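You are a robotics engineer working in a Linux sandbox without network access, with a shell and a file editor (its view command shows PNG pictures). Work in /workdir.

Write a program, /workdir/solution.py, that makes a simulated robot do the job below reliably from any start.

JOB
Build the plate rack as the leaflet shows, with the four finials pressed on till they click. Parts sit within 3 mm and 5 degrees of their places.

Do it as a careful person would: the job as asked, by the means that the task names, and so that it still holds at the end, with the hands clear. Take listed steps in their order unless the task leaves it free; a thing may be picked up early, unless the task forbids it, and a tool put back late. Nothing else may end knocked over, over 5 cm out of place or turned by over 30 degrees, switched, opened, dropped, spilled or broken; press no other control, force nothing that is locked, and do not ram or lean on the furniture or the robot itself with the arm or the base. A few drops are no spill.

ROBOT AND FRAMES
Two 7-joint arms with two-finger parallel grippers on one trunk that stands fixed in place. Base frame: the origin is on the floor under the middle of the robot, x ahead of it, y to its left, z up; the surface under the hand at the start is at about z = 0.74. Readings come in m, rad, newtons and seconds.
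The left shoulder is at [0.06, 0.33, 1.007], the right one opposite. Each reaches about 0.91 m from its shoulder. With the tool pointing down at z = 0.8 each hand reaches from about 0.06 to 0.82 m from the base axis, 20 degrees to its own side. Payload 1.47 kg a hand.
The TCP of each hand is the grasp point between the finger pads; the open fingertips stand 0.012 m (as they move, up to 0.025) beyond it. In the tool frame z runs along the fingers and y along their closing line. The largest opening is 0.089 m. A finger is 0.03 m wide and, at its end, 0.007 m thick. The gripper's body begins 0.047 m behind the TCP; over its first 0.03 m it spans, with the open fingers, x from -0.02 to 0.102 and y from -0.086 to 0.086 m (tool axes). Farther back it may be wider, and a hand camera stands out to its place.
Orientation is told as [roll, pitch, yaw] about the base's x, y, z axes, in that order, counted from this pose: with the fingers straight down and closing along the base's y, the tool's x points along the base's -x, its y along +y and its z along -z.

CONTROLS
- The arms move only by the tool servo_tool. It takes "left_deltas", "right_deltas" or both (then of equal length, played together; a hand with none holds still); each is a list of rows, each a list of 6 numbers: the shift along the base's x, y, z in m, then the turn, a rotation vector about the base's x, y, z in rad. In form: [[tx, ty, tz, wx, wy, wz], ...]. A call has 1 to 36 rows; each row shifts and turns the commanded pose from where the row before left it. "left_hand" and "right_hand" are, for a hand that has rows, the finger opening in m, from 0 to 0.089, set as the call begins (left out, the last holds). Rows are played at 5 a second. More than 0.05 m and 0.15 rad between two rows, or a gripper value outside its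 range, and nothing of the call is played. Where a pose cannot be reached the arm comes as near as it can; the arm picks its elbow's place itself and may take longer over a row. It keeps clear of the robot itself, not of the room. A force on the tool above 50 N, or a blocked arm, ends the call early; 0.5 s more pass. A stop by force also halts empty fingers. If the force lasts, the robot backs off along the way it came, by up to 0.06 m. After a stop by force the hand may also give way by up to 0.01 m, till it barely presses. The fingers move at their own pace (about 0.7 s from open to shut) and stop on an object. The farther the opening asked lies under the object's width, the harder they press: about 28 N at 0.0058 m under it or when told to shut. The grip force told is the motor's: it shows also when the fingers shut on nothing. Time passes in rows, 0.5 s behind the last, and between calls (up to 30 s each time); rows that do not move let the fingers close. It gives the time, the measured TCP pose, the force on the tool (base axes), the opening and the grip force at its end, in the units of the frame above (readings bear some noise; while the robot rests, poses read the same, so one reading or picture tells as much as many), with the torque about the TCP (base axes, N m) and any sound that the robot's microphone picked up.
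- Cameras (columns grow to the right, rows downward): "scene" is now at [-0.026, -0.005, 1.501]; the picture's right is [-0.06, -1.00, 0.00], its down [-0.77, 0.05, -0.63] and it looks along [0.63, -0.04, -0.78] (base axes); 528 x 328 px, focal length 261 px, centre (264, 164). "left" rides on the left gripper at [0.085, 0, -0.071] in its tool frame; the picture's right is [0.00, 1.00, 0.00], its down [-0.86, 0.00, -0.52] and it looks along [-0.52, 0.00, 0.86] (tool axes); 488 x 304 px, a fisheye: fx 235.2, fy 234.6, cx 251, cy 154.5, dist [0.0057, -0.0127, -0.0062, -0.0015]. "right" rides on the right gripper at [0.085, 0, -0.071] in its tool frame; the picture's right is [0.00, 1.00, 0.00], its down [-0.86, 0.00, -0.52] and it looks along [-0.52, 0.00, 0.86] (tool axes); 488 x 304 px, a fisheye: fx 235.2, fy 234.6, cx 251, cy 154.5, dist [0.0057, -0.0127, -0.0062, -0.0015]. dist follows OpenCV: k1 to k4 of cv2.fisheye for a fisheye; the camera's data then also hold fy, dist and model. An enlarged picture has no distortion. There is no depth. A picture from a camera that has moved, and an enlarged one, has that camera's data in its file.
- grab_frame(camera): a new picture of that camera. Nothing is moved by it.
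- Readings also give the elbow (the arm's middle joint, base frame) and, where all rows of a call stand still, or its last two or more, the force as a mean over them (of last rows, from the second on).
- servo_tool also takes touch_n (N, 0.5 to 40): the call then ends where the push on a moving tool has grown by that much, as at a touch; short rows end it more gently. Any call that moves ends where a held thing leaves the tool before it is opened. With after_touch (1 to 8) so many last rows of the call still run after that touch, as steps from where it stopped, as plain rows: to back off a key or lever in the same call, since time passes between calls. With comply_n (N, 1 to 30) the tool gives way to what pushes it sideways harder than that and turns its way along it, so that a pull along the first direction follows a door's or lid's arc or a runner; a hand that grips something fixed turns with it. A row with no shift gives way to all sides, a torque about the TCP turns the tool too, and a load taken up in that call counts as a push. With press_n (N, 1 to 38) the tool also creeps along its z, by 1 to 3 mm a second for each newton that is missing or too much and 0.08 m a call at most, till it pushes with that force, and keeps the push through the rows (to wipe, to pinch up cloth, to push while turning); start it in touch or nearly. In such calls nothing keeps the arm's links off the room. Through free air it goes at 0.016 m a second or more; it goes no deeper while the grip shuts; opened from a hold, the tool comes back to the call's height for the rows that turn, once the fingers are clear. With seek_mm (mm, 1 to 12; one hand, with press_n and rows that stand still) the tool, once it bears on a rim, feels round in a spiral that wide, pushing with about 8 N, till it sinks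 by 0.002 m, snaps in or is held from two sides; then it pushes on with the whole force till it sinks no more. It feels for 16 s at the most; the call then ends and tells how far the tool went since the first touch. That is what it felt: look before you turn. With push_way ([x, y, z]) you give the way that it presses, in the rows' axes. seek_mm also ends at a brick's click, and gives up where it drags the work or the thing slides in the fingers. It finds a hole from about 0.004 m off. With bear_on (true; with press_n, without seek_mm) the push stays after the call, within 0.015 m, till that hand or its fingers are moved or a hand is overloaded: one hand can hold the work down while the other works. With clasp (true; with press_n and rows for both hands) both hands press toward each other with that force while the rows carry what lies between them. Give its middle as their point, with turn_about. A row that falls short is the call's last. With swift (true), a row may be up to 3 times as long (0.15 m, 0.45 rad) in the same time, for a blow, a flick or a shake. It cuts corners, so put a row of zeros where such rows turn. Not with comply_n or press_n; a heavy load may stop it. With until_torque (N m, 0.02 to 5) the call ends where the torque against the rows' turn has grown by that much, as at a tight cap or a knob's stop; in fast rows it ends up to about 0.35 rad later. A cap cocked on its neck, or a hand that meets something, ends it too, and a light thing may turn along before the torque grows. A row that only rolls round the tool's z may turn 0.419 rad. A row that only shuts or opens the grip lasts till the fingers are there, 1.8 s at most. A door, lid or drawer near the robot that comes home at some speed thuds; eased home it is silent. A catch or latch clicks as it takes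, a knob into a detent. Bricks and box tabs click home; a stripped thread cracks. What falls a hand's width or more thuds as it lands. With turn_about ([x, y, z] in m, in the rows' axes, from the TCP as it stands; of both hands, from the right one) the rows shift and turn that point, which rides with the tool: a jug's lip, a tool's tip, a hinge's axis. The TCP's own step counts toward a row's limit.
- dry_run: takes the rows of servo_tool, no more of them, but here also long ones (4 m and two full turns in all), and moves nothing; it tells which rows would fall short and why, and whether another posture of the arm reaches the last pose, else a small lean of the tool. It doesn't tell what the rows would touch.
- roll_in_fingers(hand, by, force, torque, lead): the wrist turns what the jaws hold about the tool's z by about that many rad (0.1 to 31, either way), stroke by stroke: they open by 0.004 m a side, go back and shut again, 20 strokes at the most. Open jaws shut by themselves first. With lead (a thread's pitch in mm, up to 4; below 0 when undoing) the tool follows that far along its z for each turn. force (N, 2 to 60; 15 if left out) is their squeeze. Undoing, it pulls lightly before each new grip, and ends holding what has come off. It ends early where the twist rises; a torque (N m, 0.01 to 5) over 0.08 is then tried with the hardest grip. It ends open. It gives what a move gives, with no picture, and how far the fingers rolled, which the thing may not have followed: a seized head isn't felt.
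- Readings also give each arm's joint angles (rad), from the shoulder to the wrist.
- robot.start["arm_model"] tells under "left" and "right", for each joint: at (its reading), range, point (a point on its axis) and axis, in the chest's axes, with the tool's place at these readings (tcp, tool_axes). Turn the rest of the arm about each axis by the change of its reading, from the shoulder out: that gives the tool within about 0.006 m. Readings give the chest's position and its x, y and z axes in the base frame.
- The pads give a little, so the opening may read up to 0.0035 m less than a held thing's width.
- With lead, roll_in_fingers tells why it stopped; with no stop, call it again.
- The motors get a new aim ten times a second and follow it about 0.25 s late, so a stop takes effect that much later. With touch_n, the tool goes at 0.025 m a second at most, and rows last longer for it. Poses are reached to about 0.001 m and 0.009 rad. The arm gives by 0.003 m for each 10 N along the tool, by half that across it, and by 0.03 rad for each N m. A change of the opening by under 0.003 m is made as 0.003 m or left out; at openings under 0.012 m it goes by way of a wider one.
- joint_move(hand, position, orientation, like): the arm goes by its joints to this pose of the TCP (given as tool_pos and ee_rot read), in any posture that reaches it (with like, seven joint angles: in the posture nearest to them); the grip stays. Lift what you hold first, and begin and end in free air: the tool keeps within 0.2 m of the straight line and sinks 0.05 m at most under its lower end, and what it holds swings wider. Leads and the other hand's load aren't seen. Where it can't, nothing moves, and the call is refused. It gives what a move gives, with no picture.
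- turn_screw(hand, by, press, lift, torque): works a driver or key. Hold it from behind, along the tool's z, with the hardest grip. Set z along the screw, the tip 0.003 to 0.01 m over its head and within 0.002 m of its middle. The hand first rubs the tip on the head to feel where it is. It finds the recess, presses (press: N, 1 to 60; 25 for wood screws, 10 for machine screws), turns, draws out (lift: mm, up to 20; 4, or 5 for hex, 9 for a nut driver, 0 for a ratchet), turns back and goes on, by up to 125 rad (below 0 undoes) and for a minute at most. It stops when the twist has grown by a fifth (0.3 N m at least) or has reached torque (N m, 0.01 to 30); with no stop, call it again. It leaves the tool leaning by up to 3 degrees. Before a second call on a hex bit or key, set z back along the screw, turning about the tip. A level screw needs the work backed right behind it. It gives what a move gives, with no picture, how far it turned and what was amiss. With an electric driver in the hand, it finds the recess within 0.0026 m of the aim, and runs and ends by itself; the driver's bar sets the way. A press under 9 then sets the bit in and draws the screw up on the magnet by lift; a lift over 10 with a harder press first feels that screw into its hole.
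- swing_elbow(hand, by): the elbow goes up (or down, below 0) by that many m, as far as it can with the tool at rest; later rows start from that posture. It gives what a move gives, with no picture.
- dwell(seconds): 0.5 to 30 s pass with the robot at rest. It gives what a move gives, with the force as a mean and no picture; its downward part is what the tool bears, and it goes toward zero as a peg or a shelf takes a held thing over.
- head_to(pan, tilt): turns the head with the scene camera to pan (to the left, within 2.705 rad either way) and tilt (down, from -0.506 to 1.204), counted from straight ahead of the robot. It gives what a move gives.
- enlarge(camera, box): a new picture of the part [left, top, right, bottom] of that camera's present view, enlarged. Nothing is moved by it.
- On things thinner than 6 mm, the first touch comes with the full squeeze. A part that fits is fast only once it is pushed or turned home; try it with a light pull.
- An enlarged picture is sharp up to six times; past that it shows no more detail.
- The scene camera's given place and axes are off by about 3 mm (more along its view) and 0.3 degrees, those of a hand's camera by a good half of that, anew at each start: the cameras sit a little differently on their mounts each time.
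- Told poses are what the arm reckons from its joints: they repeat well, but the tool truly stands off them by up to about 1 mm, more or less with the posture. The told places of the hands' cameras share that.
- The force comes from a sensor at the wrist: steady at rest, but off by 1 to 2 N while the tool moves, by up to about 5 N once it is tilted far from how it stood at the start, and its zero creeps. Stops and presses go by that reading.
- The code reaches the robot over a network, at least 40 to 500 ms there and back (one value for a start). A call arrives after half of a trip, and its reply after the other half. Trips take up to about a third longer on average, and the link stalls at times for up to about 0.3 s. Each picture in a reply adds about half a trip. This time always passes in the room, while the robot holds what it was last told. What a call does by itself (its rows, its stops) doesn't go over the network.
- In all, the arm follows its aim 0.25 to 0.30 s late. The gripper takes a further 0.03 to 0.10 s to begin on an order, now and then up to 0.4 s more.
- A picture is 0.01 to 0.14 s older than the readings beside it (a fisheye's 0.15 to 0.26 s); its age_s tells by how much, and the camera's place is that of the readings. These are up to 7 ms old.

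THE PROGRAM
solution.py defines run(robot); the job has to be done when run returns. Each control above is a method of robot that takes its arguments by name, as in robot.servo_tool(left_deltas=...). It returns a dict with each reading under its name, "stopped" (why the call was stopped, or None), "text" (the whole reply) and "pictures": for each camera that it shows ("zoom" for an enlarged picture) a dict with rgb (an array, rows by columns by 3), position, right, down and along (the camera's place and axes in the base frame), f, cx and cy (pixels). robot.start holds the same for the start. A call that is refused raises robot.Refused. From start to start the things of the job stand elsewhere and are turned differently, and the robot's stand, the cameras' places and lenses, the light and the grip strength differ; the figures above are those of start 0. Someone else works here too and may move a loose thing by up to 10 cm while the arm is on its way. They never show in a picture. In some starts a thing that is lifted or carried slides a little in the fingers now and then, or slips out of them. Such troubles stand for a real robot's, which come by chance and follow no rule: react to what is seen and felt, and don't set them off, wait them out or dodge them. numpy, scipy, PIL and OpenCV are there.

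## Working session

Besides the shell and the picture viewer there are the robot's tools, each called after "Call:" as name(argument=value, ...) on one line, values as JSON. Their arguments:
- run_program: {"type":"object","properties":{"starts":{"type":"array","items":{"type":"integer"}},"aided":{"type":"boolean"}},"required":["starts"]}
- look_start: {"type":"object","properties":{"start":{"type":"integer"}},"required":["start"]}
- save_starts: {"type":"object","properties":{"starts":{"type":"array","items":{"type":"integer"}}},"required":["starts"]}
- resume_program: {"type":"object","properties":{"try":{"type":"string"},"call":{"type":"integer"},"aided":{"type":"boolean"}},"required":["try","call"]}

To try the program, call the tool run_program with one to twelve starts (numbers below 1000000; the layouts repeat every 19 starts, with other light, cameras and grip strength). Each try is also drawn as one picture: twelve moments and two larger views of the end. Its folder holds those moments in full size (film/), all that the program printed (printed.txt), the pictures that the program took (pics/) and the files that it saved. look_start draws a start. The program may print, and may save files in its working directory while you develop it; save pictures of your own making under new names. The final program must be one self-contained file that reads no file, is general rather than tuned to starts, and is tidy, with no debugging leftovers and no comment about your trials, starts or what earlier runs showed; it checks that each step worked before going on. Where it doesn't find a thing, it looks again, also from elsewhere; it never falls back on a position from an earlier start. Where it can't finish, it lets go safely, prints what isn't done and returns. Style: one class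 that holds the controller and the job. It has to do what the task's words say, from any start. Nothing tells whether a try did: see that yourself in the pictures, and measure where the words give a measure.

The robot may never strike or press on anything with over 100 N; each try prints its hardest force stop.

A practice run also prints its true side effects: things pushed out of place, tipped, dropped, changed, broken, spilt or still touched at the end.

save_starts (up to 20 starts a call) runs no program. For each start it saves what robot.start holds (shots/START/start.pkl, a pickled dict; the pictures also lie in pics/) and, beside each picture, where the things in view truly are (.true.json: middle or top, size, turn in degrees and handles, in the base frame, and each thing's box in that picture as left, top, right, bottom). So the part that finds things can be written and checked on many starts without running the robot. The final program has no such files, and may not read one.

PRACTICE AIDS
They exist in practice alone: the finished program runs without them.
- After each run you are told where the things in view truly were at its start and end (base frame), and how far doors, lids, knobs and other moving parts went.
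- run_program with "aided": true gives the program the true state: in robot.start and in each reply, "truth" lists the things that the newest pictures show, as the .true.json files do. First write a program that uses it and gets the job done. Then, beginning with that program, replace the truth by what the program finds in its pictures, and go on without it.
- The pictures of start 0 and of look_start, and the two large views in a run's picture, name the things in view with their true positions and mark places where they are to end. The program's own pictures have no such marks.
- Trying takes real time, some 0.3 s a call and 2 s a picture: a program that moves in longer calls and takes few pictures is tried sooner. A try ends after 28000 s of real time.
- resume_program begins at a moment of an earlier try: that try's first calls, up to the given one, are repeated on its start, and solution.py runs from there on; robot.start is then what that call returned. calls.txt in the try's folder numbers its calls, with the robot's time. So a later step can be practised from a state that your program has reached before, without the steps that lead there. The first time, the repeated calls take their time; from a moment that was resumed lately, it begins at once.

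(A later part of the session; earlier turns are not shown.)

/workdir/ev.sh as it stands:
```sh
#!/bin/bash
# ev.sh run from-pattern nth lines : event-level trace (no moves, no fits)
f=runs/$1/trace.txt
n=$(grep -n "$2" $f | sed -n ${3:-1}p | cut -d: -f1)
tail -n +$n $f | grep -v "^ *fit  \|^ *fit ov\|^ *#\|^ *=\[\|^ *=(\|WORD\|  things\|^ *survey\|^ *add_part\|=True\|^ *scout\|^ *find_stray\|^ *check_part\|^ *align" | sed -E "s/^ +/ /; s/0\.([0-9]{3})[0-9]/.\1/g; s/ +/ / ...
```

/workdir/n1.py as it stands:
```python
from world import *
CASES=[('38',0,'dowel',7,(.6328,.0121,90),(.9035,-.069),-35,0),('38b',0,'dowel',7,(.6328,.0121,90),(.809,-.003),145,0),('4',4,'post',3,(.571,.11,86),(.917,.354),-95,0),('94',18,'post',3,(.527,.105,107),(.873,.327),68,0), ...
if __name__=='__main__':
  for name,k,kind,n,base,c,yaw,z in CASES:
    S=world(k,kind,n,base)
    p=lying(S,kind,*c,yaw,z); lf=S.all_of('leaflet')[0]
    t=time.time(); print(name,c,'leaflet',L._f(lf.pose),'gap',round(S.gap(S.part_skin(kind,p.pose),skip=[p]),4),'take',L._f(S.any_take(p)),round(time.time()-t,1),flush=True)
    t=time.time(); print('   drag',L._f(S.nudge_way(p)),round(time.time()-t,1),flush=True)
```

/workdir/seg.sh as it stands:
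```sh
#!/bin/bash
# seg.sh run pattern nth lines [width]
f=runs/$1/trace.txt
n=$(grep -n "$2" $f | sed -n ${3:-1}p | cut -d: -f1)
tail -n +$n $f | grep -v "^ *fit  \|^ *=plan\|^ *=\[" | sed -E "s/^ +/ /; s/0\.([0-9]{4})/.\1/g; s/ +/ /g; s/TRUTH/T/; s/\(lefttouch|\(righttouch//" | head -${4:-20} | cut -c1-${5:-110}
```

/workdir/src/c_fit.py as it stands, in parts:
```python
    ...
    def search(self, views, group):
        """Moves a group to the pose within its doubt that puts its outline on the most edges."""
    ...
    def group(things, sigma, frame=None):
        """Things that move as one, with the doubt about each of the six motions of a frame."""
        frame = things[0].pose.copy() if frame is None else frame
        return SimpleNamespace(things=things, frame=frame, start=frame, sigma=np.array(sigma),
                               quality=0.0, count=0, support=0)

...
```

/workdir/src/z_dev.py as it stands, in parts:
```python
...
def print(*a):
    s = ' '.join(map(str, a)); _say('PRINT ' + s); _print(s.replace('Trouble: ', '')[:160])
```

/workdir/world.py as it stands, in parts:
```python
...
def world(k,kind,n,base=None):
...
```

Call:
run_program(starts=[100,101,102,103,104,105,108,110], aided=true)

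```text
start 100: the program ran to its end; ended at 2849 s after 1355 calls; force stops 0; side effects: none; picture: runs/025_start100/film.png
truly, at the start (base frame, m): plate rack base middle [0.69, 0.111, 0.751], turned -78.0 degrees; corner post middle [0.653, 0.469, 0.818], turned -90.0 degrees; corner post middle [0.653, 0.423, 0.818], turned -90.0 degrees; corner post middle [0.653, 0.377, 0.818], turned -90.0 degrees; corner post middle [0.653, 0.331, 0.818], turned -90.0 degrees; dowel middle [0.605, 0.469, 0.804], turned -90.0 degrees; dowel middle [0.605, 0.423, 0.804], turned -90.0 degrees; dowel middle [0.605, 0.377, 0.804], turned -90.0 degrees; dowel middle [0.605, 0.331, 0.804], turned -90.0 degrees; dowel middle [0.557, 0.469, 0.804], turned -90.0 degrees; dowel middle [0.557, 0.423, 0.804], turned -90.0 degrees; dowel middle [0.557, 0.377, 0.804], turned -90.0 degrees; dowel middle [0.557, 0.331, 0.804], turned -90.0 degrees; drilled top rail middle [0.665, -0.123, 0.76], turned 0.0 degrees; walnut cap strip middle [0.663, -0.234, 0.756], turned 1.0 degrees; drilled top rail middle [0.665, -0.181, 0.76], turned 0.0 degrees
truly, at the end (base frame, m): plate rack base middle [0.558, 0.08, 0.751], turned -78.0 degrees; corner post middle [0.483, 0.191, 0.814], turned 53.0 degrees; corner post middle [0.536, -0.053, 0.814], turned -137.0 degrees; corner post middle [0.58, 0.212, 0.814], turned -108.0 degrees; corner post middle [0.633, -0.032, 0.814], turned -123.0 degrees; dowel middle [0.504, 0.093, 0.805], turned -131.0 degrees; dowel middle [0.514, 0.044, 0.805], turned -132.0 degrees; dowel middle [0.525, -0.004, 0.805], turned -133.0 degrees; dowel middle [0.579, 0.076, 0.768], turned 175.0 degrees; dowel middle [0.612, 0.066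, 0.805], turned -122.0 degrees; dowel middle [0.623, 0.017, 0.805], turned -119.0 degrees; drilled top rail middle [0.509, 0.069, 0.855], turned 102.0 degrees; walnut cap strip middle [0.509, 0.068, 0.867], turned 102.0 degrees; drilled top rail middle [0.607, 0.09, 0.855], turned 102.0 degrees; walnut cap strip middle [0.607, 0.09, 0.867], turned 102.0 degrees; finial middle [0.536, -0.053, 0.886], turned 72.0 degrees
INJ far post.
INJ near dowel.
INJ in dowel.
a dowel is nowhere to be seen.
a dowel is nowhere to be seen.
a dowel is nowhere to be seen.
a dowel is nowhere to be seen.
GAVE UP dowel the same step failed again and again
INJ near finial.
The rack is built.
real 3216 cpu 389 MB 400

start 101: the program ran to its end; ended at 3380 s after 1414 calls; force stops 0; side effects: none; picture: runs/025_start101/film.png
truly, at the start (base frame, m): plate rack base middle [0.705, 0.132, 0.751], turned -92.0 degrees; corner post middle [0.603, 0.469, 0.818], turned -90.0 degrees; corner post middle [0.603, 0.423, 0.818], turned -90.0 degrees; corner post middle [0.603, 0.377, 0.818], turned -90.0 degrees; corner post middle [0.603, 0.331, 0.818], turned -90.0 degrees; dowel middle [0.555, 0.469, 0.804], turned -90.0 degrees; dowel middle [0.555, 0.423, 0.804], turned -90.0 degrees; dowel middle [0.555, 0.377, 0.804], turned -90.0 degrees; dowel middle [0.555, 0.331, 0.804], turned -90.0 degrees; dowel middle [0.507, 0.469, 0.804], turned -90.0 degrees; dowel middle [0.507, 0.423, 0.804], turned -90.0 degrees; dowel middle [0.507, 0.377, 0.804], turned -90.0 degrees; dowel middle [0.507, 0.331, 0.804], turned -90.0 degrees; drilled top rail middle [0.552, -0.143, 0.76], turned 173.0 degrees; walnut cap strip middle [0.615, -0.239, 0.756], turned 0.0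 degrees; drilled top rail middle [0.588, -0.375, 0.748], turned -15.0 degrees
truly, at the end (base frame, m): plate rack base middle [0.604, 0.082, 0.751], turned -90.0 degrees; corner post middle [0.555, 0.207, 0.814], turned 170.0 degrees; corner post middle [0.553, -0.043, 0.814], turned -137.0 degrees; corner post middle [0.655, 0.206, 0.814], turned -107.0 degrees; corner post middle [0.654, -0.044, 0.814], turned -126.0 degrees; dowel middle [0.554, 0.057, 0.805], turned -133.0 degrees; dowel middle [0.554, 0.107, 0.805], turned -87.0 degrees; dowel middle [0.554, 0.007, 0.805], turned -130.0 degrees; dowel middle [0.655, 0.156, 0.805], turned -107.0 degrees; dowel middle [0.654, 0.106, 0.805], turned -127.0 degrees; dowel middle [0.654, 0.056, 0.805], turned -126.0 degrees; dowel middle [0.619, 0.182, 0.768], turned 180.0 degrees; dowel middle [0.654, 0.006, 0.805], turned -129.0 degrees; drilled top rail middle [0.654, 0.081, 0.855], turned 90.0 degrees; walnut cap strip middle [0.655, 0.082, 0.867], turned 90.0 degrees; drilled top rail middle [0.554, 0.082, 0.855], turned 90.0 degrees
INJ near post.
a dowel slipped out of the fingers.
INJ in dowel.
INJ far dowel.
a dowel is nowhere to be seen.
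a dowel is nowhere to be seen.
a dowel is nowhere to be seen.
a dowel is nowhere to be seen.
a dowel is nowhere to be seen.
GAVE UP dowel the same step failed again and again
INJ near finial.
The rack is built.
real 3806 cpu 470 MB 395

start 102: the program ran to its end; ended at 2856 s after 1399 calls; force stops 0; side effects: none; picture: runs/025_start102/film.png
truly, at the start (base frame, m): plate rack base middle [0.6, 0.065, 0.751], turned 94.0 degrees; corner post middle [0.603, 0.469, 0.818], turned -90.0 degrees; corner post middle [0.603, 0.423, 0.818], turned -90.0 degrees; corner post middle [0.603, 0.377, 0.818], turned -90.0 degrees; corner post middle [0.603, 0.331, 0.818], turned -90.0 degrees; dowel middle [0.555, 0.469, 0.804], turned -90.0 degrees; dowel middle [0.555, 0.423, 0.804], turned -90.0 degrees; dowel middle [0.555, 0.377, 0.804], turned -90.0 degrees; dowel middle [0.555, 0.331, 0.804], turned -90.0 degrees; dowel middle [0.507, 0.469, 0.804], turned -90.0 degrees; dowel middle [0.507, 0.423, 0.804], turned -90.0 degrees; dowel middle [0.507, 0.377, 0.804], turned -90.0 degrees; dowel middle [0.507, 0.331, 0.804], turned -90.0 degrees; drilled top rail middle [0.615, -0.123, 0.76], turned 0.0 degrees; walnut cap strip middle [0.612, -0.242, 0.756], turned 2.0 degrees; drilled top rail middle [0.615, -0.181, 0.76], turned 0.0 degrees
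truly, at the end (base frame, m): plate rack base middle [0.602, 0.064, 0.751], turned 94.0 degrees; corner post middle [0.543, 0.184, 0.814], turned -121.0 degrees; corner post middle [0.561, -0.065, 0.814], turned -138.0 degrees; corner post middle [0.643, 0.192, 0.814], turned -110.0 degrees; corner post middle [0.661, -0.058, 0.814], turned -122.0 degrees; dowel middle [0.55, 0.085, 0.805], turned -132.0 degrees; dowel middle [0.613, 0.098, 0.768], turned -5.0 degrees; dowel middle [0.554, 0.035, 0.805], turned -127.0 degrees; dowel middle [0.557, -0.015, 0.805], turned -45.0 degrees; dowel middle [0.647, 0.142, 0.805], turned -123.0 degrees; dowel middle [0.65, 0.092, 0.805], turned -124.0 degrees; dowel middle [0.654, 0.042, 0.805], turned -122.0 degrees; dowel middle [0.657, -0.008, 0.805], turned -119.0 degrees; drilled top rail middle [0.552, 0.06, 0.855], turned 94.0 degrees; walnut cap strip middle [0.552, 0.06, 0.867], turned 94.0 degrees; drilled top rail middle [0.652, 0.067, 0.855], turned 94.0 degrees
the dowel does not go down.
INJ far dowel.
the fingers did not close on a dowel.
the fingers did not close on a dowel.
INJ in dowel.
a dowel is nowhere to be seen.
a dowel is nowhere to be seen.
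a dowel is nowhere to be seen.
a dowel is nowhere to be seen.
GAVE UP dowel the same step failed again and again
INJ near finial.
The rack is built.
real 3282 cpu 356 MB 396

start 103: the program ran to its end; ended at 1532 s after 823 calls; force stops 0; side effects: none; picture: runs/025_start103/film.png
truly, at the start (base frame, m): plate rack base middle [0.634, 0.025, 0.751], turned -96.0 degrees; corner post middle [0.603, 0.369, 0.818], turned -90.0 degrees; corner post middle [0.603, 0.323, 0.818], turned -90.0 degrees; corner post middle [0.603, 0.277, 0.818], turned -90.0 degrees; corner post middle [0.603, 0.231, 0.818], turned -90.0 degrees; dowel middle [0.555, 0.369, 0.804], turned -90.0 degrees; dowel middle [0.555, 0.323, 0.804], turned -90.0 degrees; dowel middle [0.555, 0.277, 0.804], turned -90.0 degrees; dowel middle [0.555, 0.231, 0.804], turned -90.0 degrees; dowel middle [0.507, 0.369, 0.804], turned -90.0 degrees; dowel middle [0.507, 0.323, 0.804], turned -90.0 degrees; dowel middle [0.507, 0.277, 0.804], turned -90.0 degrees; dowel middle [0.507, 0.231, 0.804], turned -90.0 degrees; drilled top rail middle [0.584, -0.216, 0.76], turned -6.0 degrees; walnut cap strip middle [0.612, -0.335, 0.756], turned 3.0 degrees; drilled top rail middle [0.615, -0.281, 0.76], turned 0.0 degrees
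truly, at the end (base frame, m): plate rack base middle [0.635, 0.025, 0.751], turned -96.0 degrees; corner post middle [0.598, 0.154, 0.814], turned 84.0 degrees; corner post middle [0.573, -0.094, 0.814], turned -124.0 degrees; corner post middle [0.697, 0.144, 0.814], turned -101.0 degrees; corner post middle [0.672, -0.104, 0.814], turned -115.0 degrees; dowel middle [0.624, 0.043, 0.768], turned -1.0 degrees; dowel middle [0.583, 0.005, 0.805], turned -106.0 degrees; dowel middle [0.578, -0.045, 0.805], turned -119.0 degrees; dowel middle [0.692, 0.095, 0.805], turned -99.0 degrees; dowel middle [0.748, 0.024, 0.746], turned 174.0 degrees; dowel middle [0.687, 0.044, 0.805], turned -114.0 degrees; dowel middle [0.682, -0.005, 0.805], turned -118.0 degrees; dowel middle [0.677, -0.055, 0.806], turned -118.0 degrees; drilled top rail middle [0.586, 0.03, 0.855], turned 84.0 degrees; walnut cap strip middle [0.612, -0.335, 0.756], turned 3.0 degrees; drilled top rail middle [0.685, 0.02, 0.855], turned 84.0 degrees
INJ near post.
the dowel does not go down.
INJ near dowel.
INJ in dowel.
no hand gets at a dowel.
no hand gets at a dowel.
no hand gets at a dowel.
no hand gets at a dowel.
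GAVE UP dowel the same step failed again and again
no hand gets at a dowel.
no hand gets at a dowel.
no hand gets at a dowel.
no hand gets at a dowel.
GAVE UP dowel the same step failed again and again
The rack is built.
real 3458 cpu 1166 MB 389

start 104: the program ran to its end; ended at 1889 s after 1018 calls; force stops 0; side effects: none; picture: runs/025_start104/film.png
truly, at the start (base frame, m): plate rack base middle [0.751, 0.117, 0.751], turned -88.0 degrees; corner post middle [0.753, 0.469, 0.818], turned -90.0 degrees; corner post middle [0.753, 0.423, 0.818], turned -90.0 degrees; corner post middle [0.753, 0.377, 0.818], turned -90.0 degrees; corner post middle [0.753, 0.331, 0.818], turned -90.0 degrees; dowel middle [0.705, 0.469, 0.804], turned -90.0 degrees; dowel middle [0.705, 0.423, 0.804], turned -90.0 degrees; dowel middle [0.705, 0.377, 0.804], turned -90.0 degrees; dowel middle [0.705, 0.331, 0.804], turned -90.0 degrees; dowel middle [0.657, 0.469, 0.804], turned -90.0 degrees; dowel middle [0.657, 0.423, 0.804], turned -90.0 degrees; dowel middle [0.657, 0.377, 0.804], turned -90.0 degrees; dowel middle [0.657, 0.331, 0.804], turned -90.0 degrees; drilled top rail middle [0.781, -0.107, 0.76], turned 167.0 degrees; walnut cap strip middle [0.768, -0.247, 0.756], turned -1.0 degrees; drilled top rail middle [0.765, -0.181, 0.76], turned 0.0 degrees
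truly, at the end (base frame, m): plate rack base middle [0.555, 0.103, 0.751], turned -88.0 degrees; corner post middle [0.501, 0.226, 0.814], turned -114.0 degrees; corner post middle [0.51, -0.024, 0.814], turned -136.0 degrees; corner post middle [0.601, 0.229, 0.814], turned -104.0 degrees; corner post middle [0.61, -0.021, 0.814], turned -122.0 degrees; dowel middle [0.502, 0.175, 0.805], turned -121.0 degrees; dowel middle [0.504, 0.126, 0.805], turned -124.0 degrees; dowel middle [0.506, 0.076, 0.805], turned -157.0 degrees; dowel middle [0.508, 0.026, 0.805], turned -124.0 degrees; dowel middle [0.602, 0.179, 0.805], turned -118.0 degrees; dowel middle [0.604, 0.129, 0.805], turned 20.0 degrees; dowel middle [0.606, 0.079, 0.805], turned -120.0 degrees; dowel middle [0.608, 0.029, 0.805], turned -132.0 degrees; drilled top rail middle [0.505, 0.1, 0.855], turned -88.0 degrees; walnut cap strip middle [0.606, 0.105, 0.867], turned 92.0 degrees; drilled top rail middle [0.606, 0.104, 0.855], turned 92.0 degrees
INJ far dowel.
the dowel in the hand and the rack cannot be made out.
INJ in dowel.
INJ near finial.
The rack is built.
real 2558 cpu 195 MB 388

start 105: the program ran to its end; ended at 1798 s after 1013 calls; force stops 0; side effects: none; picture: runs/025_start105/film.png
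truly, at the start (base frame, m): plate rack base middle [0.703, 0.132, 0.751], turned -77.0 degrees; corner post middle [0.703, 0.469, 0.818], turned -90.0 degrees; corner post middle [0.703, 0.423, 0.818], turned -90.0 degrees; corner post middle [0.703, 0.377, 0.818], turned -90.0 degrees; corner post middle [0.703, 0.331, 0.818], turned -90.0 degrees; dowel middle [0.655, 0.469, 0.804], turned -90.0 degrees; dowel middle [0.655, 0.423, 0.804], turned -90.0 degrees; dowel middle [0.655, 0.377, 0.804], turned -90.0 degrees; dowel middle [0.655, 0.331, 0.804], turned -90.0 degrees; dowel middle [0.607, 0.469, 0.804], turned -90.0 degrees; dowel middle [0.607, 0.423, 0.804], turned -90.0 degrees; dowel middle [0.607, 0.377, 0.804], turned -90.0 degrees; dowel middle [0.607, 0.331, 0.804], turned -90.0 degrees; drilled top rail middle [0.715, -0.123, 0.76], turned 0.0 degrees; walnut cap strip middle [0.715, -0.239, 0.756], turned 0.0 degrees; drilled top rail middle [0.635, -0.192, 0.76], turned 180.0 degrees
truly, at the end (base frame, m): plate rack base middle [0.574, 0.077, 0.751], turned -77.0 degrees; corner post middle [0.498, 0.188, 0.814], turned -120.0 degrees; corner post middle [0.553, -0.056, 0.814], turned -136.0 degrees; corner post middle [0.596, 0.21, 0.814], turned -107.0 degrees; corner post middle [0.651, -0.034, 0.814], turned -57.0 degrees; dowel middle [0.52, 0.091, 0.805], turned -130.0 degrees; dowel middle [0.58, 0.026, 0.768], turned 14.0 degrees; dowel middle [0.531, 0.042, 0.805], turned -129.0 degrees; dowel middle [0.542, -0.007, 0.805], turned -125.0 degrees; dowel middle [0.607, 0.161, 0.805], turned -120.0 degrees; dowel middle [0.618, 0.113, 0.805], turned 34.0 degrees; dowel middle [0.629, 0.064, 0.805], turned -123.0 degrees; dowel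 middle [0.639, 0.015, 0.805], turned -119.0 degrees; drilled top rail middle [0.623, 0.088, 0.855], turned 103.0 degrees; walnut cap strip middle [0.624, 0.088, 0.867], turned 103.0 degrees; drilled top rail middle [0.526, 0.066, 0.855], turned -77.0 degrees
a post slipped out of the fingers.
INJ in dowel.
INJ in dowel.
no hand gets at a dowel.
no hand gets at a dowel.
no hand gets at a dowel.
GAVE UP dowel the same step failed again and again
INJ near finial.
The rack is built.
real 2771 cpu 560 MB 398

start 108: the program ran to its end; ended at 3241 s after 1507 calls; force stops 0; side effects: none; picture: runs/025_start108/film.png
truly, at the start (base frame, m): plate rack base middle [0.62, 0.117, 0.751], turned -87.0 degrees; corner post middle [0.603, 0.469, 0.818], turned -90.0 degrees; corner post middle [0.603, 0.423, 0.818], turned -90.0 degrees; corner post middle [0.603, 0.377, 0.818], turned -90.0 degrees; corner post middle [0.603, 0.331, 0.818], turned -90.0 degrees; dowel middle [0.555, 0.469, 0.804], turned -90.0 degrees; dowel middle [0.555, 0.423, 0.804], turned -90.0 degrees; dowel middle [0.555, 0.377, 0.804], turned -90.0 degrees; dowel middle [0.555, 0.331, 0.804], turned -90.0 degrees; dowel middle [0.507, 0.469, 0.804], turned -90.0 degrees; dowel middle [0.507, 0.423, 0.804], turned -90.0 degrees; dowel middle [0.507, 0.377, 0.804], turned -90.0 degrees; dowel middle [0.507, 0.331, 0.804], turned -90.0 degrees; drilled top rail middle [0.593, -0.108, 0.76], turned -165.0 degrees; walnut cap strip middle [0.615, -0.239, 0.756], turned 0.0 degrees; drilled top rail middle [0.688, -0.187, 0.76], turned 0.0 degrees
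truly, at the end (base frame, m): plate rack base middle [0.56, 0.105, 0.751], turned -88.0 degrees; corner post middle [0.507, 0.228, 0.814], turned 24.0 degrees; corner post middle [0.515, -0.022, 0.814], turned -138.0 degrees; corner post middle [0.606, 0.231, 0.814], turned -105.0 degrees; corner post middle [0.614, -0.018, 0.814], turned -122.0 degrees; dowel middle [0.512, 0.078, 0.805], turned -133.0 degrees; dowel middle [0.513, 0.028, 0.805], turned -134.0 degrees; dowel middle [0.608, 0.181, 0.805], turned -114.0 degrees; dowel middle [0.609, 0.131, 0.805], turned -110.0 degrees; dowel middle [0.51, 0.128, 0.805], turned 10.0 degrees; dowel middle [0.611, 0.081, 0.806], turned -127.0 degrees; dowel middle [0.612, 0.031, 0.805], turned -125.0 degrees; dowel middle [0.577, 0.096, 0.768], turned -4.0 degrees; drilled top rail middle [0.61, 0.106, 0.855], turned 92.0 degrees; walnut cap strip middle [0.611, 0.107, 0.867], turned 92.0 degrees; drilled top rail middle [0.511, 0.103, 0.855], turned 92.0 degrees
INJ far post.
INJ in dowel.
INJ in dowel.
a dowel is nowhere to be seen.
a dowel is nowhere to be seen.
a dowel is nowhere to be seen.
a dowel is nowhere to be seen.
a dowel is nowhere to be seen.
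GAVE UP dowel the same step failed again and again
the fingers did not close on a strip.
a finial is not where it was seen.
INJ near finial.
The rack is built.
real 3644 cpu 423 MB 407

start 110: the program ran to its end; ended at 3258 s after 1161 calls; force stops 0; side effects: none; picture: runs/025_start110/film.png
truly, at the start (base frame, m): plate rack base middle [0.62, 0.115, 0.751], turned 92.0 degrees; corner post middle [0.603, 0.519, 0.818], turned -90.0 degrees; corner post middle [0.603, 0.473, 0.818], turned -90.0 degrees; corner post middle [0.603, 0.427, 0.818], turned -90.0 degrees; corner post middle [0.603, 0.381, 0.818], turned -90.0 degrees; dowel middle [0.555, 0.519, 0.804], turned -90.0 degrees; dowel middle [0.555, 0.473, 0.804], turned -90.0 degrees; dowel middle [0.555, 0.427, 0.804], turned -90.0 degrees; dowel middle [0.555, 0.381, 0.804], turned -90.0 degrees; dowel middle [0.507, 0.519, 0.804], turned -90.0 degrees; dowel middle [0.507, 0.473, 0.804], turned -90.0 degrees; dowel middle [0.507, 0.427, 0.804], turned -90.0 degrees; dowel middle [0.507, 0.381, 0.804], turned -90.0 degrees; drilled top rail middle [0.615, -0.073, 0.76], turned 0.0 degrees; walnut cap strip middle [0.612, -0.195, 0.756], turned 2.0 degrees; drilled top rail middle [0.491, -0.131, 0.758], turned -4.0 degrees
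truly, at the end (base frame, m): plate rack base middle [0.522, 0.157, 0.751], turned 92.0 degrees; corner post middle [0.467, 0.28, 0.814], turned -116.0 degrees; corner post middle [0.478, 0.03, 0.814], turned -140.0 degrees; corner post middle [0.567, 0.284, 0.814], turned -105.0 degrees; corner post middle [0.578, 0.034, 0.814], turned -125.0 degrees; dowel middle [0.474, 0.13, 0.805], turned -135.0 degrees; dowel middle [0.555, 0.224, 0.768], turned -175.0 degrees; dowel middle [0.476, 0.08, 0.805], turned -132.0 degrees; dowel middle [0.57, 0.234, 0.805], turned -108.0 degrees; dowel middle [0.572, 0.184, 0.805], turned -129.0 degrees; dowel middle [0.574, 0.134, 0.805], turned -126.0 degrees; dowel middle [0.532, 0.184, 0.768], turned -6.0 degrees; dowel middle [0.576, 0.084, 0.805], turned -123.0 degrees; drilled top rail middle [0.473, 0.154, 0.855], turned -87.0 degrees; walnut cap strip middle [0.612, -0.195, 0.756], turned 2.0 degrees; drilled top rail middle [0.573, 0.158, 0.855], turned -88.0 degrees
INJ in dowel.
no hand gets at a dowel.
no hand gets at a dowel.
no hand gets at a dowel.
no hand gets at a dowel.
no hand gets at a dowel.
no hand gets at a dowel.
no hand gets at a dowel.
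no hand gets at a dowel.
no hand gets at a dowel.
no hand gets at a dowel.
GAVE UP dowel the same step failed again and again
INJ in dowel.
a dowel is nowhere to be seen.
a dowel is nowhere to be seen.
a dowel is nowhere to be seen.
a dowel is nowhere to be seen.
GAVE UP dowel the same step failed again and again
The rack is built.
real 6623 cpu 3307 MB 387
```

```bash
cd /workdir
for s in 100 101 102 103 104 105 108 110; do echo "== $s"; grep -E "INJECT|^ *nudge |^ *dig_out|GAVEUP" runs/025_start$s/trace.txt | sed -E "s/ +/ /g; s/@\[.* t=/ t/; s/@.*//" | tr '\n' ';' | cut -c1-420; echo; done
```

```text
== 100
 INJECT far post; INJECT near dowel; INJECT in dowel;GAVEUP; INJECT near finial;

== 101
 INJECT near post; INJECT in dowel; INJECT far dowel;GAVEUP; INJECT near finial;

== 102
 INJECT far dowel; INJECT in dowel;GAVEUP; INJECT near finial; dig_out finial t2697; nudge finial t2697;

== 103
 INJECT near post; INJECT near dowel; INJECT in dowel; dig_out dowel t1180; nudge dowel t1180; dig_out dowel t1279; nudge dowel t1279; dig_out dowel t1315; nudge dowel t1315; dig_out dowel t1315; nudge dowel t1315; dig_out dowel t1315; nudge dowel t1315;GAVEUP; dig_out dowel t1315; nudge dowel t1315; dig_out dowel t1315; nudge dowel t1315; dig_out dowel t1315; nudge dowel t1315; dig_out dowel t1315; nudge dowel t1315

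== 104
 INJECT far dowel; INJECT in dowel; INJECT near finial; dig_out finial t1708; nudge finial t1708;

== 105
 INJECT in dowel; INJECT in dowel; dig_out dowel t1099; nudge dowel t1099; dig_out dowel t1135; nudge dowel t1135; dig_out dowel t1301; nudge dowel t1301;GAVEUP; INJECT near finial;

== 108
 INJECT far post; INJECT in dowel; INJECT in dowel;GAVEUP; INJECT near finial;

== 110
 INJECT in dowel; dig_out dowel t633; nudge dowel t633; dig_out dowel t670; nudge dowel t670; dig_out dowel t670; nudge dowel t670; dig_out dowel t809; nudge dowel t809; dig_out dowel t847; nudge dowel t847; dig_out dowel t847; nudge dowel t847; dig_out dowel t847; nudge dowel t847; dig_out dowel t1077; nudge dowel t1077; dig_out dowel t1114; nudge dowel t1114; dig_out dowel t1219; nudge dowel t1219; dig_out dowel t1
```

```bash
cd /workdir; ./ev.sh 025_start100 "INJECT in" 1 14 150; ./seg.sh 025_start100 "INJECT in" 1 40 120 | grep -v "#"
```

```text
 INJECT in dowel@[.569 .007 .769 y17.4 l11.5]
 T dowel [0.579 0.076 0.768] y175 t90 [0.762, 0.775]
PRINT Trouble: INJ in dowel.
recover
 hunt dowel
 find_seated (ns,ns,ns)
 =False
 find_seated (ns,ns,ns)
 =False
 find_seated (ns,ns,ns)
 =False
 find_seated (ns,ns,ns)
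 =False
 =dowel@[.572 .017 .766 y174.8 l89.9]
 INJECT in dowel@[.5697 .0074 .7694 y17.4 l11.5]
 T dowel [0.579 0.076 0.768] y175 t90 [0.762, 0.775]
PRINT Trouble: INJ in dowel.
recover t=982
 survey t=986
 things base@[.5570 .0786 .7396 y102.2 l0.0] holder@[.6054 .3996 .7396 y-89.9 l0.0] strip@[.6701 -.3123 .7475 y171.6 l3.
add_part dowel t=994
 hunt dowel t=994
 scout [.5697 .0074 .7596] .2000 t=994
 fit ov093 base q0.90 n2116 d[ 0.2 -0.2 -0. 0. -0. 2.2]
 =(ns,ns,ns)
 find_seated (ns,ns,ns) t=1014
 fit ov094 dowel q0.27 n90 d[ 0. 0. -0. -0.2 0. 0. ]
 fit ov095 dowel q0.23 n91 d[ 0.1 -0. -0. -0.1 -0.1 -0. ]
 fit ov096 dowel q0.33 n91 d[-0. 0. -0. -0.1 -0.3 0. ]
 fit ov097 dowel q0.23 n90 d[ 0.1 -0.1 0.4 0.6 0.6 0. ]
 =False
 find_stray (ns,ns,ns) dowel [.5697 .0074 .7596] .2500 .5500 t=1014
 fit ov098 dowel q0.51 n76 d[ 2.4 -0. 4.5 -5.1 -25.2 -0.1]
 fit ov099 dowel q0.53 n68 d[ 1.2 -3.2 -4.8 10.3 11.6 0. ]
 fit ov100 dowel q0.44 n76 d[ 0.8 2.1 1.5 -1.9 -18.9 0. ]
 fit ov101 dowel q0.45 n76 d[ 1.5 -1.7 -2.1 12.3 -6.7 0. ]
 scout [0.645 .0905 .7596] .2000 t=1014
 fit ov102 base q0.90 n2290 d[-0.1 -0.2 -0. 0. -0. -0.9]
 =(ns,ns,ns)
 find_seated (ns,ns,ns) t=1038
 fit ov103 dowel q0.21 n92 d[ 0.1 0. -0. -0.1 0.1 -0. ]
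 fit ov104 dowel q0.23 n99 d[ 0.1 0. 0.3 -0.1 0.4 -0. ]
```

View /workdir/runs/025_start100/ov099.jpg

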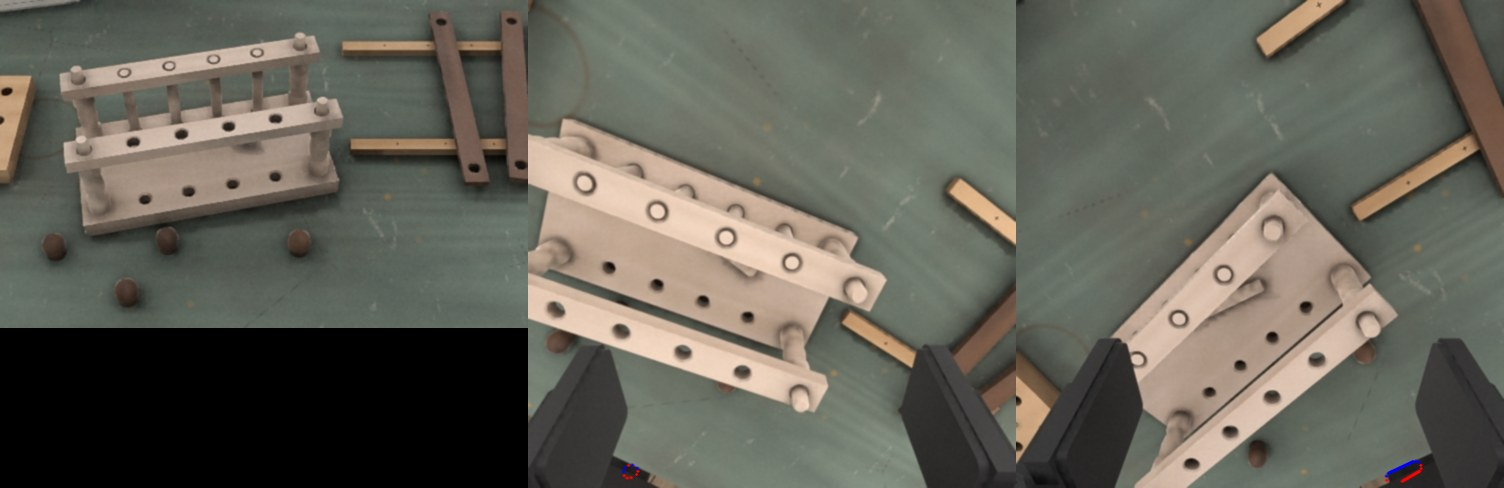

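```bash
cd /workdir; ls runs/025_start100 | grep -v "^ov" | head -40 | tr '\n' ' '; ls runs/025_start100/pics | wc -l; ls runs/025_start100/pics | sed -n 100,104p; du -sh runs; df -h . | tail -1; sed -n 500,506p runs/025_start100/calls.txt | cut -c1-150; cat vt.py | head -20
```

```text
calls.txt film film.png pics printed.txt solution.py st081.pkl st097.pkl st1014.pkl st1023.pkl st1104.pkl st1113.pkl st112.pkl st1132.pkl st1151.pkl st1168.pkl st1189.pkl st1210.pkl st1219.pkl st1228.pkl st127.pkl st1312.pkl st1331.pkl st136.pkl st146.pkl st175.pkl st192.pkl st208.pkl st269.pkl st332.pkl st402.pkl st411.pkl st421.pkl st451.pkl st548.pkl st557.pkl st567.pkl st713.pkl st770.pkl st832.pkl 856
1030_zoom.png
1032_zoom.json
1032_zoom.png
1035_zoom.json
1035_zoom.png
19G	runs
/dev/vda        252G   21G   62G  25% /
500 887.7 s servo_tool
501 893.3 s servo_tool
502 893.4 s enlarge
503 893.6 s enlarge
504 895.5 s servo_tool
505 896.6 s servo_tool
506 897.6 s servo_tool
# offline helper: builds the class without a robot
import numpy as np, cv2, json, glob, os, sys, time
from PIL import Image
from dv import load, cat
np.set_printoptions(precision=4,suppress=True,linewidth=160)
def overlay(S,view,things,scale=1,matches=None):
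    im=np.clip(view.rgb,0,255).astype(np.uint8).copy()
    if scale!=1: im=cv2.resize(im,None,fx=scale,fy=scale,interpolation=cv2.INTER_CUBIC)
    if matches is None:
        for u in S.edge_points(view,things).pixels:
            cv2.circle(im,tuple(int(round(x*16)) for x in (u+0.5)*scale-0.5),12,(255,0,0),-1,cv2.LINE_AA,4)
    return im
```

```bash
cd /workdir; python3 - <<'EOF'
import re,glob
for f in sorted(glob.glob('runs/0*/trace.txt')):
    L=open(f).read().split('\n'); ev=[]
    for i,l in enumerate(L):
        nat='slipped out' in l and 'PRINT' in l; inj='INJECT' in l and '025_' not in f
        if nat or inj:
            kind=re.search(r'(post|rail|dowel|strip|finial)',l).group(1)
            z=''
            if kind=='dowel':
                for m in L[max(0,i-4):i+40]:
                    t=re.search(r'TRUTH dowel \[([^]]*)\] y\S+ t(\d+)',m)
                    if t and int(t.group(2))>25: z=t.group(1).split()[2]+'/'+t.group(2)
                    if 'pick ' in m and m in L[i:]: break
            ev.append(('N' if nat else 'i')+kind[0]+z)
    if ev: print(f.split('/')[1][:12].replace('start',''),' '.join(ev),end=' | ')
EOF
echo; for r in 021_start38 021_start47 022_start57 022_start64 025_start101; do grep -B14 "dowel slipped" runs/$r/trace.txt | grep -E "^ *(align|#|pick|insert|fit ov)" | sed -E "s/ +/ /g" | awk '{print substr($1,1,1)=="#" ? $3 : $1}' | tr '\n' ' '; echo; done
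```

```text
019_0 ir id0.768/90 | 019_1 ip ip ip ip ip id if if | 019_11 ip ip | 019_2 ip ip | 019_3 ip | 019_4 ip | 019_5 ip ir id id0.921/26 Nd0.746/90 id0.785/96 id | 019_9 ir | 022_57 ip Nd0.746/90 id0.805/180 Nd0.746/90 Nd | 022_59 ip id0.746/90 id0.768/90 Nd0.746/90 | 022_60 id is is if if | 022_63 ip ip ir id0.772/90 is | 022_64 ir ir Nr id is Ns is | 022_65 ip ir ir | 022_69 ip ip id id0.746/90 is | 022_70 ip ir Nr is if | 022_72 ip ir id0.761/74 is if | 022_75 ip ip ir is if | 024_76 ip id0.772/90 Ns if | 024_77 ip ir id0.772/90 if | 024_80 ip ip ir id | 024_85 ir id id is | 024_87 ip id0.768/90 | 024_88 ip ip ir ir id0.76/105 | 024_89 ip ir id is is | 024_92 ip ip id is if | 024_94 ip ip ip | 024_97 ip Np ir id0.768/90 is Nf | 025_101 Nd | 025_105 Np | 


n15 fit n2 n11 n1 n5 insert align n13 n27 n3 fit n2 n11 n1 n5 insert align n28 n1 n8 fit pick n22 fit n2 n11 n1 n5 

n12 n3 fit n2 n11 n1 n5 insert align n17 
```

```bash
cd /workdir; for s in 102 103; do f=runs/025_start$s/trace.txt; n=$(grep -n "does not go down" $f | head -1 | cut -d: -f1); head -$n $f | tail -75 | grep -v "^ *fit  " | sed -E "s/^ +/ /; s/0\.([0-9]{4})/.\1/g; s/ +/ /g; s/TRUTH/T/; s/ j\[[^]]*\]//; s/\(lefttouch|\(righttouch//" | awk '/press_home/{p=1} p' | cut -c1-105 | head -44; echo ======; done
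```

```text
======
======
```

```bash
cd /workdir; cat > bef.sh <<'EOF'
#!/bin/bash
# bef.sh run pattern nth from-pattern [filter-out] : trace from the last from-pattern before the nth pattern
f=runs/$1/trace.txt
n=$(grep -n "$2" $f | sed -n ${3}p | cut -d: -f1)
m=$(head -$n $f | grep -n "$4" | tail -1 | cut -d: -f1)
sed -n ${m},${n}p $f | grep -v "^ *fit  \|${5:-NOTHING}" | sed -E "s/^ +/ /; s/0\.([0-9]{4})/.\1/g; s/ +/ /g; s/TRUTH/T/; s/ j\[[^]]*\]//; s/\(lefttouch|\(righttouch//; s/ t=[0-9]+//" | cut -c1-115
EOF
chmod +x bef.sh; ./bef.sh 025_start102 "does not go down" 1 "^ *align" " n[1-4] *\[" | head -60
```

```text
 align
 T dowel [ 0.725 -0.006 0.934] y-120 t0 [0.876, 0.992]
 #138 l n17 [.7213 -.0053 1.0079 h-30.2 t20.1] F[-0.4 0.2 0.2] o.0128 
 fit ov033 base q0.90 n927 d[-0.6 -0. -0. -0. -0. 2.3] | dowel q0.93 n219 d[ 0.4 0.3 -0.5 7.3 -4. 2.5]
 T dowel [ 0.655 -0.006 0.933] y-120 t0 [0.876, 0.991]
 #141 l n6 [.6515 -.0047 1.0073 h-30.2 t20.1] F[-0.4 0. 0.3] o.0128 
 fit ov034 base q0.86 n1137 d[ 0.2 0.1 -0. -0. -0. 0.7] | dowel q0.68 n224 d[ 0. 0.3 0. -0.3 0. -0.2]
 T dowel [ 0.655 -0.006 0.928] y-120 t0 [0.87, 0.986]
 =[.6521 -.0060 .8790 h-29.7 t20.2]
 T dowel [ 0.655 -0.007 0.917] y-120 t0 [0.859, 0.975]
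 WORD stopped in row 8 (left hand): the force on the tool changed by as much as was asked; the commanded pose now l
 #145 l n8 T4.0 [.6516 -.0054 .9911 h-30.2 t20.2] F[-0.2 -0.2 1.1] o.0128 STOP 8  
 T dowel [ 0.656 -0.007 0.914] y-119 t1 [0.857, 0.972]
 #157 l n5 [.6511 -.0053 1.0109 h-29.6 t20.1] F[-0.4 0. 0.3] o.0212 
 press_home dowel@[.6545 -.0075 .8602 y94.2 l0.0]
 tamp dowel@[.6545 -.0075 .8602 y94.2 l0.0] .0190
 #158 l n6 [.6611 -.0106 1.0076 h-30.0 t11.6] F[-0.3 0.2 0.4] o0.0 
 WORD stopped in row 5 (left hand): the force on the tool changed by as much as was asked; the commanded pose now l
 #159 l n25 T3.0 [.6617 -.0114 .9984 h-30.0 t11.6] F[-0.4 0.2 0.7] o0.0 STOP 5  
 T dowel [ 0.655 -0.007 0.91 ] y-119 t1 [0.852, 0.967]
 T dowel [ 0.656 -0.007 0.904] y-119 t1 [0.846, 0.962]
 T dowel [ 0.656 -0.007 0.892] y-120 t1 [0.834, 0.95]
 #170 l n6 [.6621 -.0110 .9762 h-30.4 t11.4] F[-1.2 0.4 23. ] o0.0 
 T dowel [ 0.656 -0.007 0.881] y-119 t0 [0.823, 0.938]
 #171 l n6 [.6614 -.0118 .9647 h-29.8 t11.6] F[-1.1 0.5 23.8] o0.0 
 T dowel [ 0.656 -0.007 0.868] y-120 t0 [0.811, 0.926]
 #172 l n6 [.6619 -.0116 .9524 h-30.3 t11.8] F[-1.1 0.2 23.5] o0.0 
 T dowel [ 0.656 -0.008 0.856] y-119 t0 [0.799, 0.914]
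 #173 l n6 [.6618 -.0121 .9403 h-29.8 t11.2] F[-1.3 0.6 23.5] o0.0 
 T dowel [ 0.657 -0.008 0.843] y-120 t1 [0.785, 0.901]
 #174 l n6 [.6619 -.0115 .9273 h-30.4 t11.4] F[-1.5 0.4 23. ] o0.0 
 T dowel [ 0.657 -0.008 0.832] y-119 t3 [0.774, 0.889]
 #175 l n6 [.6612 -.0118 .9156 h-29.8 t11.6] F[-1.6 0.7 23. ] o0.0 
 T dowel [ 0.658 -0.009 0.824] y-119 t3 [0.767, 0.882]
 #177 l n6 [.6610 -.0116 .9086 h-30.3 t11.5] F[-0.5 0.2 2.5] o0.0 
 tamp dowel@[.6545 -.0075 .7668 y94.2 l0.0]
 sway_of dowel@[.6545 -.0075 .7668 y94.2 l0.0]
 fit ov035 base q0.82 n924 d[-0.2 0.1 -0. -0. -0. 0.5]
 fit ov036 dowel q0.88 n83 d[ -0.1 -0.1 -0.5 -42.6 29.1 0. ]
 =[-.0012 .0007 0. ]
 WORD stopped in row 4 (left hand): the force on the tool changed by as much as was asked; the commanded pose now l
 #182 l n7 T3.0 [.6642 -.0130 .9077 h-29.9 t5.8] F[-0.5 0. 0.7] o0.0 STOP 4  
 T post [0.643 0.192 0.814] y-109 t2 [0.748, 0.881]
 T rail [0.653 0.067 0.855] y94 t1 [0.847, 0.864]
 T dowel [ 0.659 -0.008 0.819] y-119 t3 [0.761, 0.877]
 #195 l n9 [.6645 -.0144 .9026 h-30.6 t5.9] F[-0.5 0.6 2.5] o0.0 
 straighten dowel@[.6545 -.0077 .7618 y94.2 l0.0]
 #197 l n12 [.6528 -.0063 .9230 h-74.8 t20.2] F[-0.1 -0.3 0.1] o0.02 
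 #198 l n8 T3.0 [.6531 -.0054 .8931 h-74.7 t20.2] F[-0.2 -0.3 0.1] o0.02 
 #201 l n6 [.6527 -.0058 .9231 h-75.0 t20.2] F[-0.2 -0.1 0. ] o.0196 
 #202 l n15 [.6518 -.0085 .9230 h14.8 t20.2] F[-0.2 -0.1 -0.1] o.0196 
 #203 l n8 T3.0 [.6519 -.0082 .8923 h14.8 t20.2] F[-0.1 0.1 0.3] o.0196 
 #206 l n6 [.6519 -.0084 .9227 h14.8 t20.2] F[-0.3 -0.1 0.1] o.0204 
 tamp dowel@[.6545 -.0077 .7618 y94.2 l0.0]
 #207 l n11 [.6634 -.0132 .9069 h-29.7 t5.8] F[-0.3 -0.2 0.2] o0.0 
 sway_of dowel@[.6545 -.0077 .7618 y94.2 l0.0]
 fit ov037 base q0.81 n892 d[-0.2 0.1 0. -0. -0. -0.6]
 fit ov038 dowel q0.86 n83 d[ 0.1 -0. 0.2 -25.7 19.2 0. ]
 =[-.0006 .0004 0. ]
 WORD stopped in row 3 (left hand): the force on the tool changed by as much as was asked; the commanded pose now l
```

```bash
cd /workdir; python3 - <<'EOF'
import re,glob,numpy as np
for f in sorted(glob.glob('runs/025*/trace.txt')):
    L=open(f).read().split('\n'); out=[]; cur=None; tt=None
    for i,l in enumerate(L):
        m=re.search(r'TRUTH dowel \[([^]]*)\] y\S+ t(\d+)',l)
        if m: tt=m.group(2)
        if 'press_home dowel' in l: cur=[f't{tt}']; out.append(cur); F=0
        if cur is not None:
            m=re.search(r'F\[([^]]*)\]',l)
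            if m: F=max(F,float(m.group(1).split()[2]))
            if 'sway_of' in l and 'dowel' in L[i+2]:
                d=np.array(re.search(r'd\[([^]]*)\]',L[i+2]).group(1).split(),float); cur.append(f'{np.hypot(d[3],d[4]):.0f}'+(f'(F{F:.0f})' if len(cur)==1 else ''))
            if 'straighten' in l: cur.append('S')
            if 'check_seat' in l or 'PRINT' in l: cur=None
    print(f[14:17],' | '.join(' '.join(c) for c in out))
EOF
./bef.sh 025_start103 "does not go down" 1 "^ *align" " n[1-4] *\[\|WORD\|^ *#" | head -48 | cut -c1-90
```

```text
100 t0 11(F11) | t0 15(F13) | t1 10(F27) | t0 49(F19) S 41 | t0 4(F20) | t0 11(F10) | t1 8(F17)
101 t0 11(F15) | t1 18(F15) | t0 20(F13) | t0 14(F11) | t1 3(F16) | t1 5(F16) | t1 15(F16)
102 t1 52(F24) S 32 S 45 S 40 S | t3 39(F0) | t0 48(F14) | t1 16(F26) | t0 14(F20) | t180 8(F12) | t0 15(F21) | t0 6(F12)
103 t1 46(F23) | t0 51(F21) S 75 S 45 S 46 S | t4 37(F0) | t0 33(F13) | t1 19(F16) | t0 19(F11) | t1 18(F21)
104 t0 6(F11) | t0 21(F22) | t180 4(F28) | t0 6(F28) | t1 10(F16) | t1 8(F26) | t0 4(F25) | t0 4(F19)
105 t1 35(F12) | t1 8(F16) | t0 8(F14) | t0 20(F24) | t0 7(F25) | t1 13(F18) | t0 17(F14)
108 t0 19(F21) | t1 14(F27) | t0 3(F27) | t1 9(F24) | t0 14(F24) | t0 7(F24) | t0 3(F26)
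110 t0 10(F12) | t0 10(F25) | t1 15(F24) | t1 11(F14) | t0 4(F22) | t1 2(F18)
 align
 T dowel [ 0.769 -0.055 0.933] y-116 t0 [0.876, 0.991]
 fit ov047 base q0.89 n842 d[-0.5 -0.8 -0. 0. 0. -1.8] | dowel q0.94 n217 d[ 0.2 -0.4 -0.8
 T dowel [ 0.681 -0.006 0.932] y-117 t0 [0.875, 0.99]
 fit ov048 base q0.88 n1142 d[ 0.4 -0.3 0. 0. 0. 1.6] | dowel q0.75 n219 d[-0.1 -0.1 0.2 0
 T dowel [ 0.682 -0.005 0.928] y-117 t0 [0.871, 0.986]
 =[.6803 -.0061 .8784 h27.8 t20.5]
 T dowel [ 0.682 -0.005 0.917] y-117 t0 [0.86, 0.975]
 T dowel [ 0.682 -0.005 0.914] y-117 t0 [0.857, 0.972]
 press_home dowel@[.6814 -.0051 .8599 y84.4 l0.0]
 tamp dowel@[.6814 -.0051 .8599 y84.4 l0.0] .0190
 T dowel [ 0.682 -0.005 0.911] y-117 t0 [0.853, 0.968]
 T dowel [ 0.683 -0.005 0.907] y-117 t1 [0.85, 0.965]
 T dowel [ 0.682 -0.005 0.901] y-118 t1 [0.843, 0.959]
 T dowel [ 0.682 -0.005 0.889] y-117 t1 [0.831, 0.947]
 T dowel [ 0.682 -0.005 0.877] y-117 t1 [0.819, 0.935]
 T dowel [ 0.682 -0.005 0.864] y-117 t1 [0.807, 0.922]
 T dowel [ 0.682 -0.004 0.852] y-117 t1 [0.794, 0.91]
 T dowel [ 0.683 -0.004 0.841] y-118 t2 [0.783, 0.898]
 T dowel [ 0.683 -0.004 0.829] y-117 t2 [0.771, 0.886]
 T dowel [ 0.683 -0.004 0.824] y-117 t2 [0.766, 0.882]
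 tamp dowel@[.6814 -.0051 .7670 y84.4 l0.0]
 sway_of dowel@[.6814 -.0051 .7670 y84.4 l0.0]
 fit ov049 base q0.86 n1091 d[ 0.1 0.4 -0. 0. 0. -0.1]
 fit ov050 dowel q0.86 n78 d[ 0.1 -0. -0.4 -38.5 -32.8 0.1]
 =[-.0011 -.0008 0. ]
 T dowel [ 0.684 -0.004 0.821] y-117 t2 [0.764, 0.879]
 T dowel [ 0.684 -0.003 0.819] y-117 t4 [0.761, 0.877]
 straighten dowel@[.6810 -.0049 .7619 y84.4 l0.0]
 tamp dowel@[.6810 -.0049 .7619 y84.4 l0.0]
 sway_of dowel@[.6810 -.0049 .7619 y84.4 l0.0]
 fit ov051 base q0.84 n1074 d[-0.1 -0.1 0. 0. 0. -2. ]
 fit ov052 dowel q0.84 n87 d[ -0. -0.1 -0.5 -70.7 -24.5 -0. ]
 =[-.0016 -.0004 0. ]
 straighten dowel@[.6810 -.0052 .7615 y84.3 l0.0]
 tamp dowel@[.6810 -.0052 .7615 y84.3 l0.0]
 sway_of dowel@[.6810 -.0052 .7615 y84.3 l0.0]
 fit ov053 base q0.84 n1063 d[-0.1 -0. -0. 0. -0. -0.4]
 fit ov054 dowel q0.81 n83 d[ 0. -0.1 0.1 -41.4 -17.5 -0. ]
 =[-.0009 -.0003 0. ]
 straighten dowel@[.6810 -.0053 .7614 y84.3 l0.0]
 tamp dowel@[.6810 -.0053 .7614 y84.3 l0.0]
 sway_of dowel@[.6810 -.0053 .7614 y84.3 l0.0]
 fit ov055 base q0.85 n1059 d[ 0. -0. 0. -0. -0. 0.1]
 fit ov056 dowel q0.80 n83 d[ -0.1 -0. 0.5 -41.9 -17.9 0. ]
 =[-.0009 -.0003 0. ]
 straighten dowel@[.6811 -.0053 .7613 y84.3 l0.0]
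PRINT Trouble: the dowel does not go down.
```

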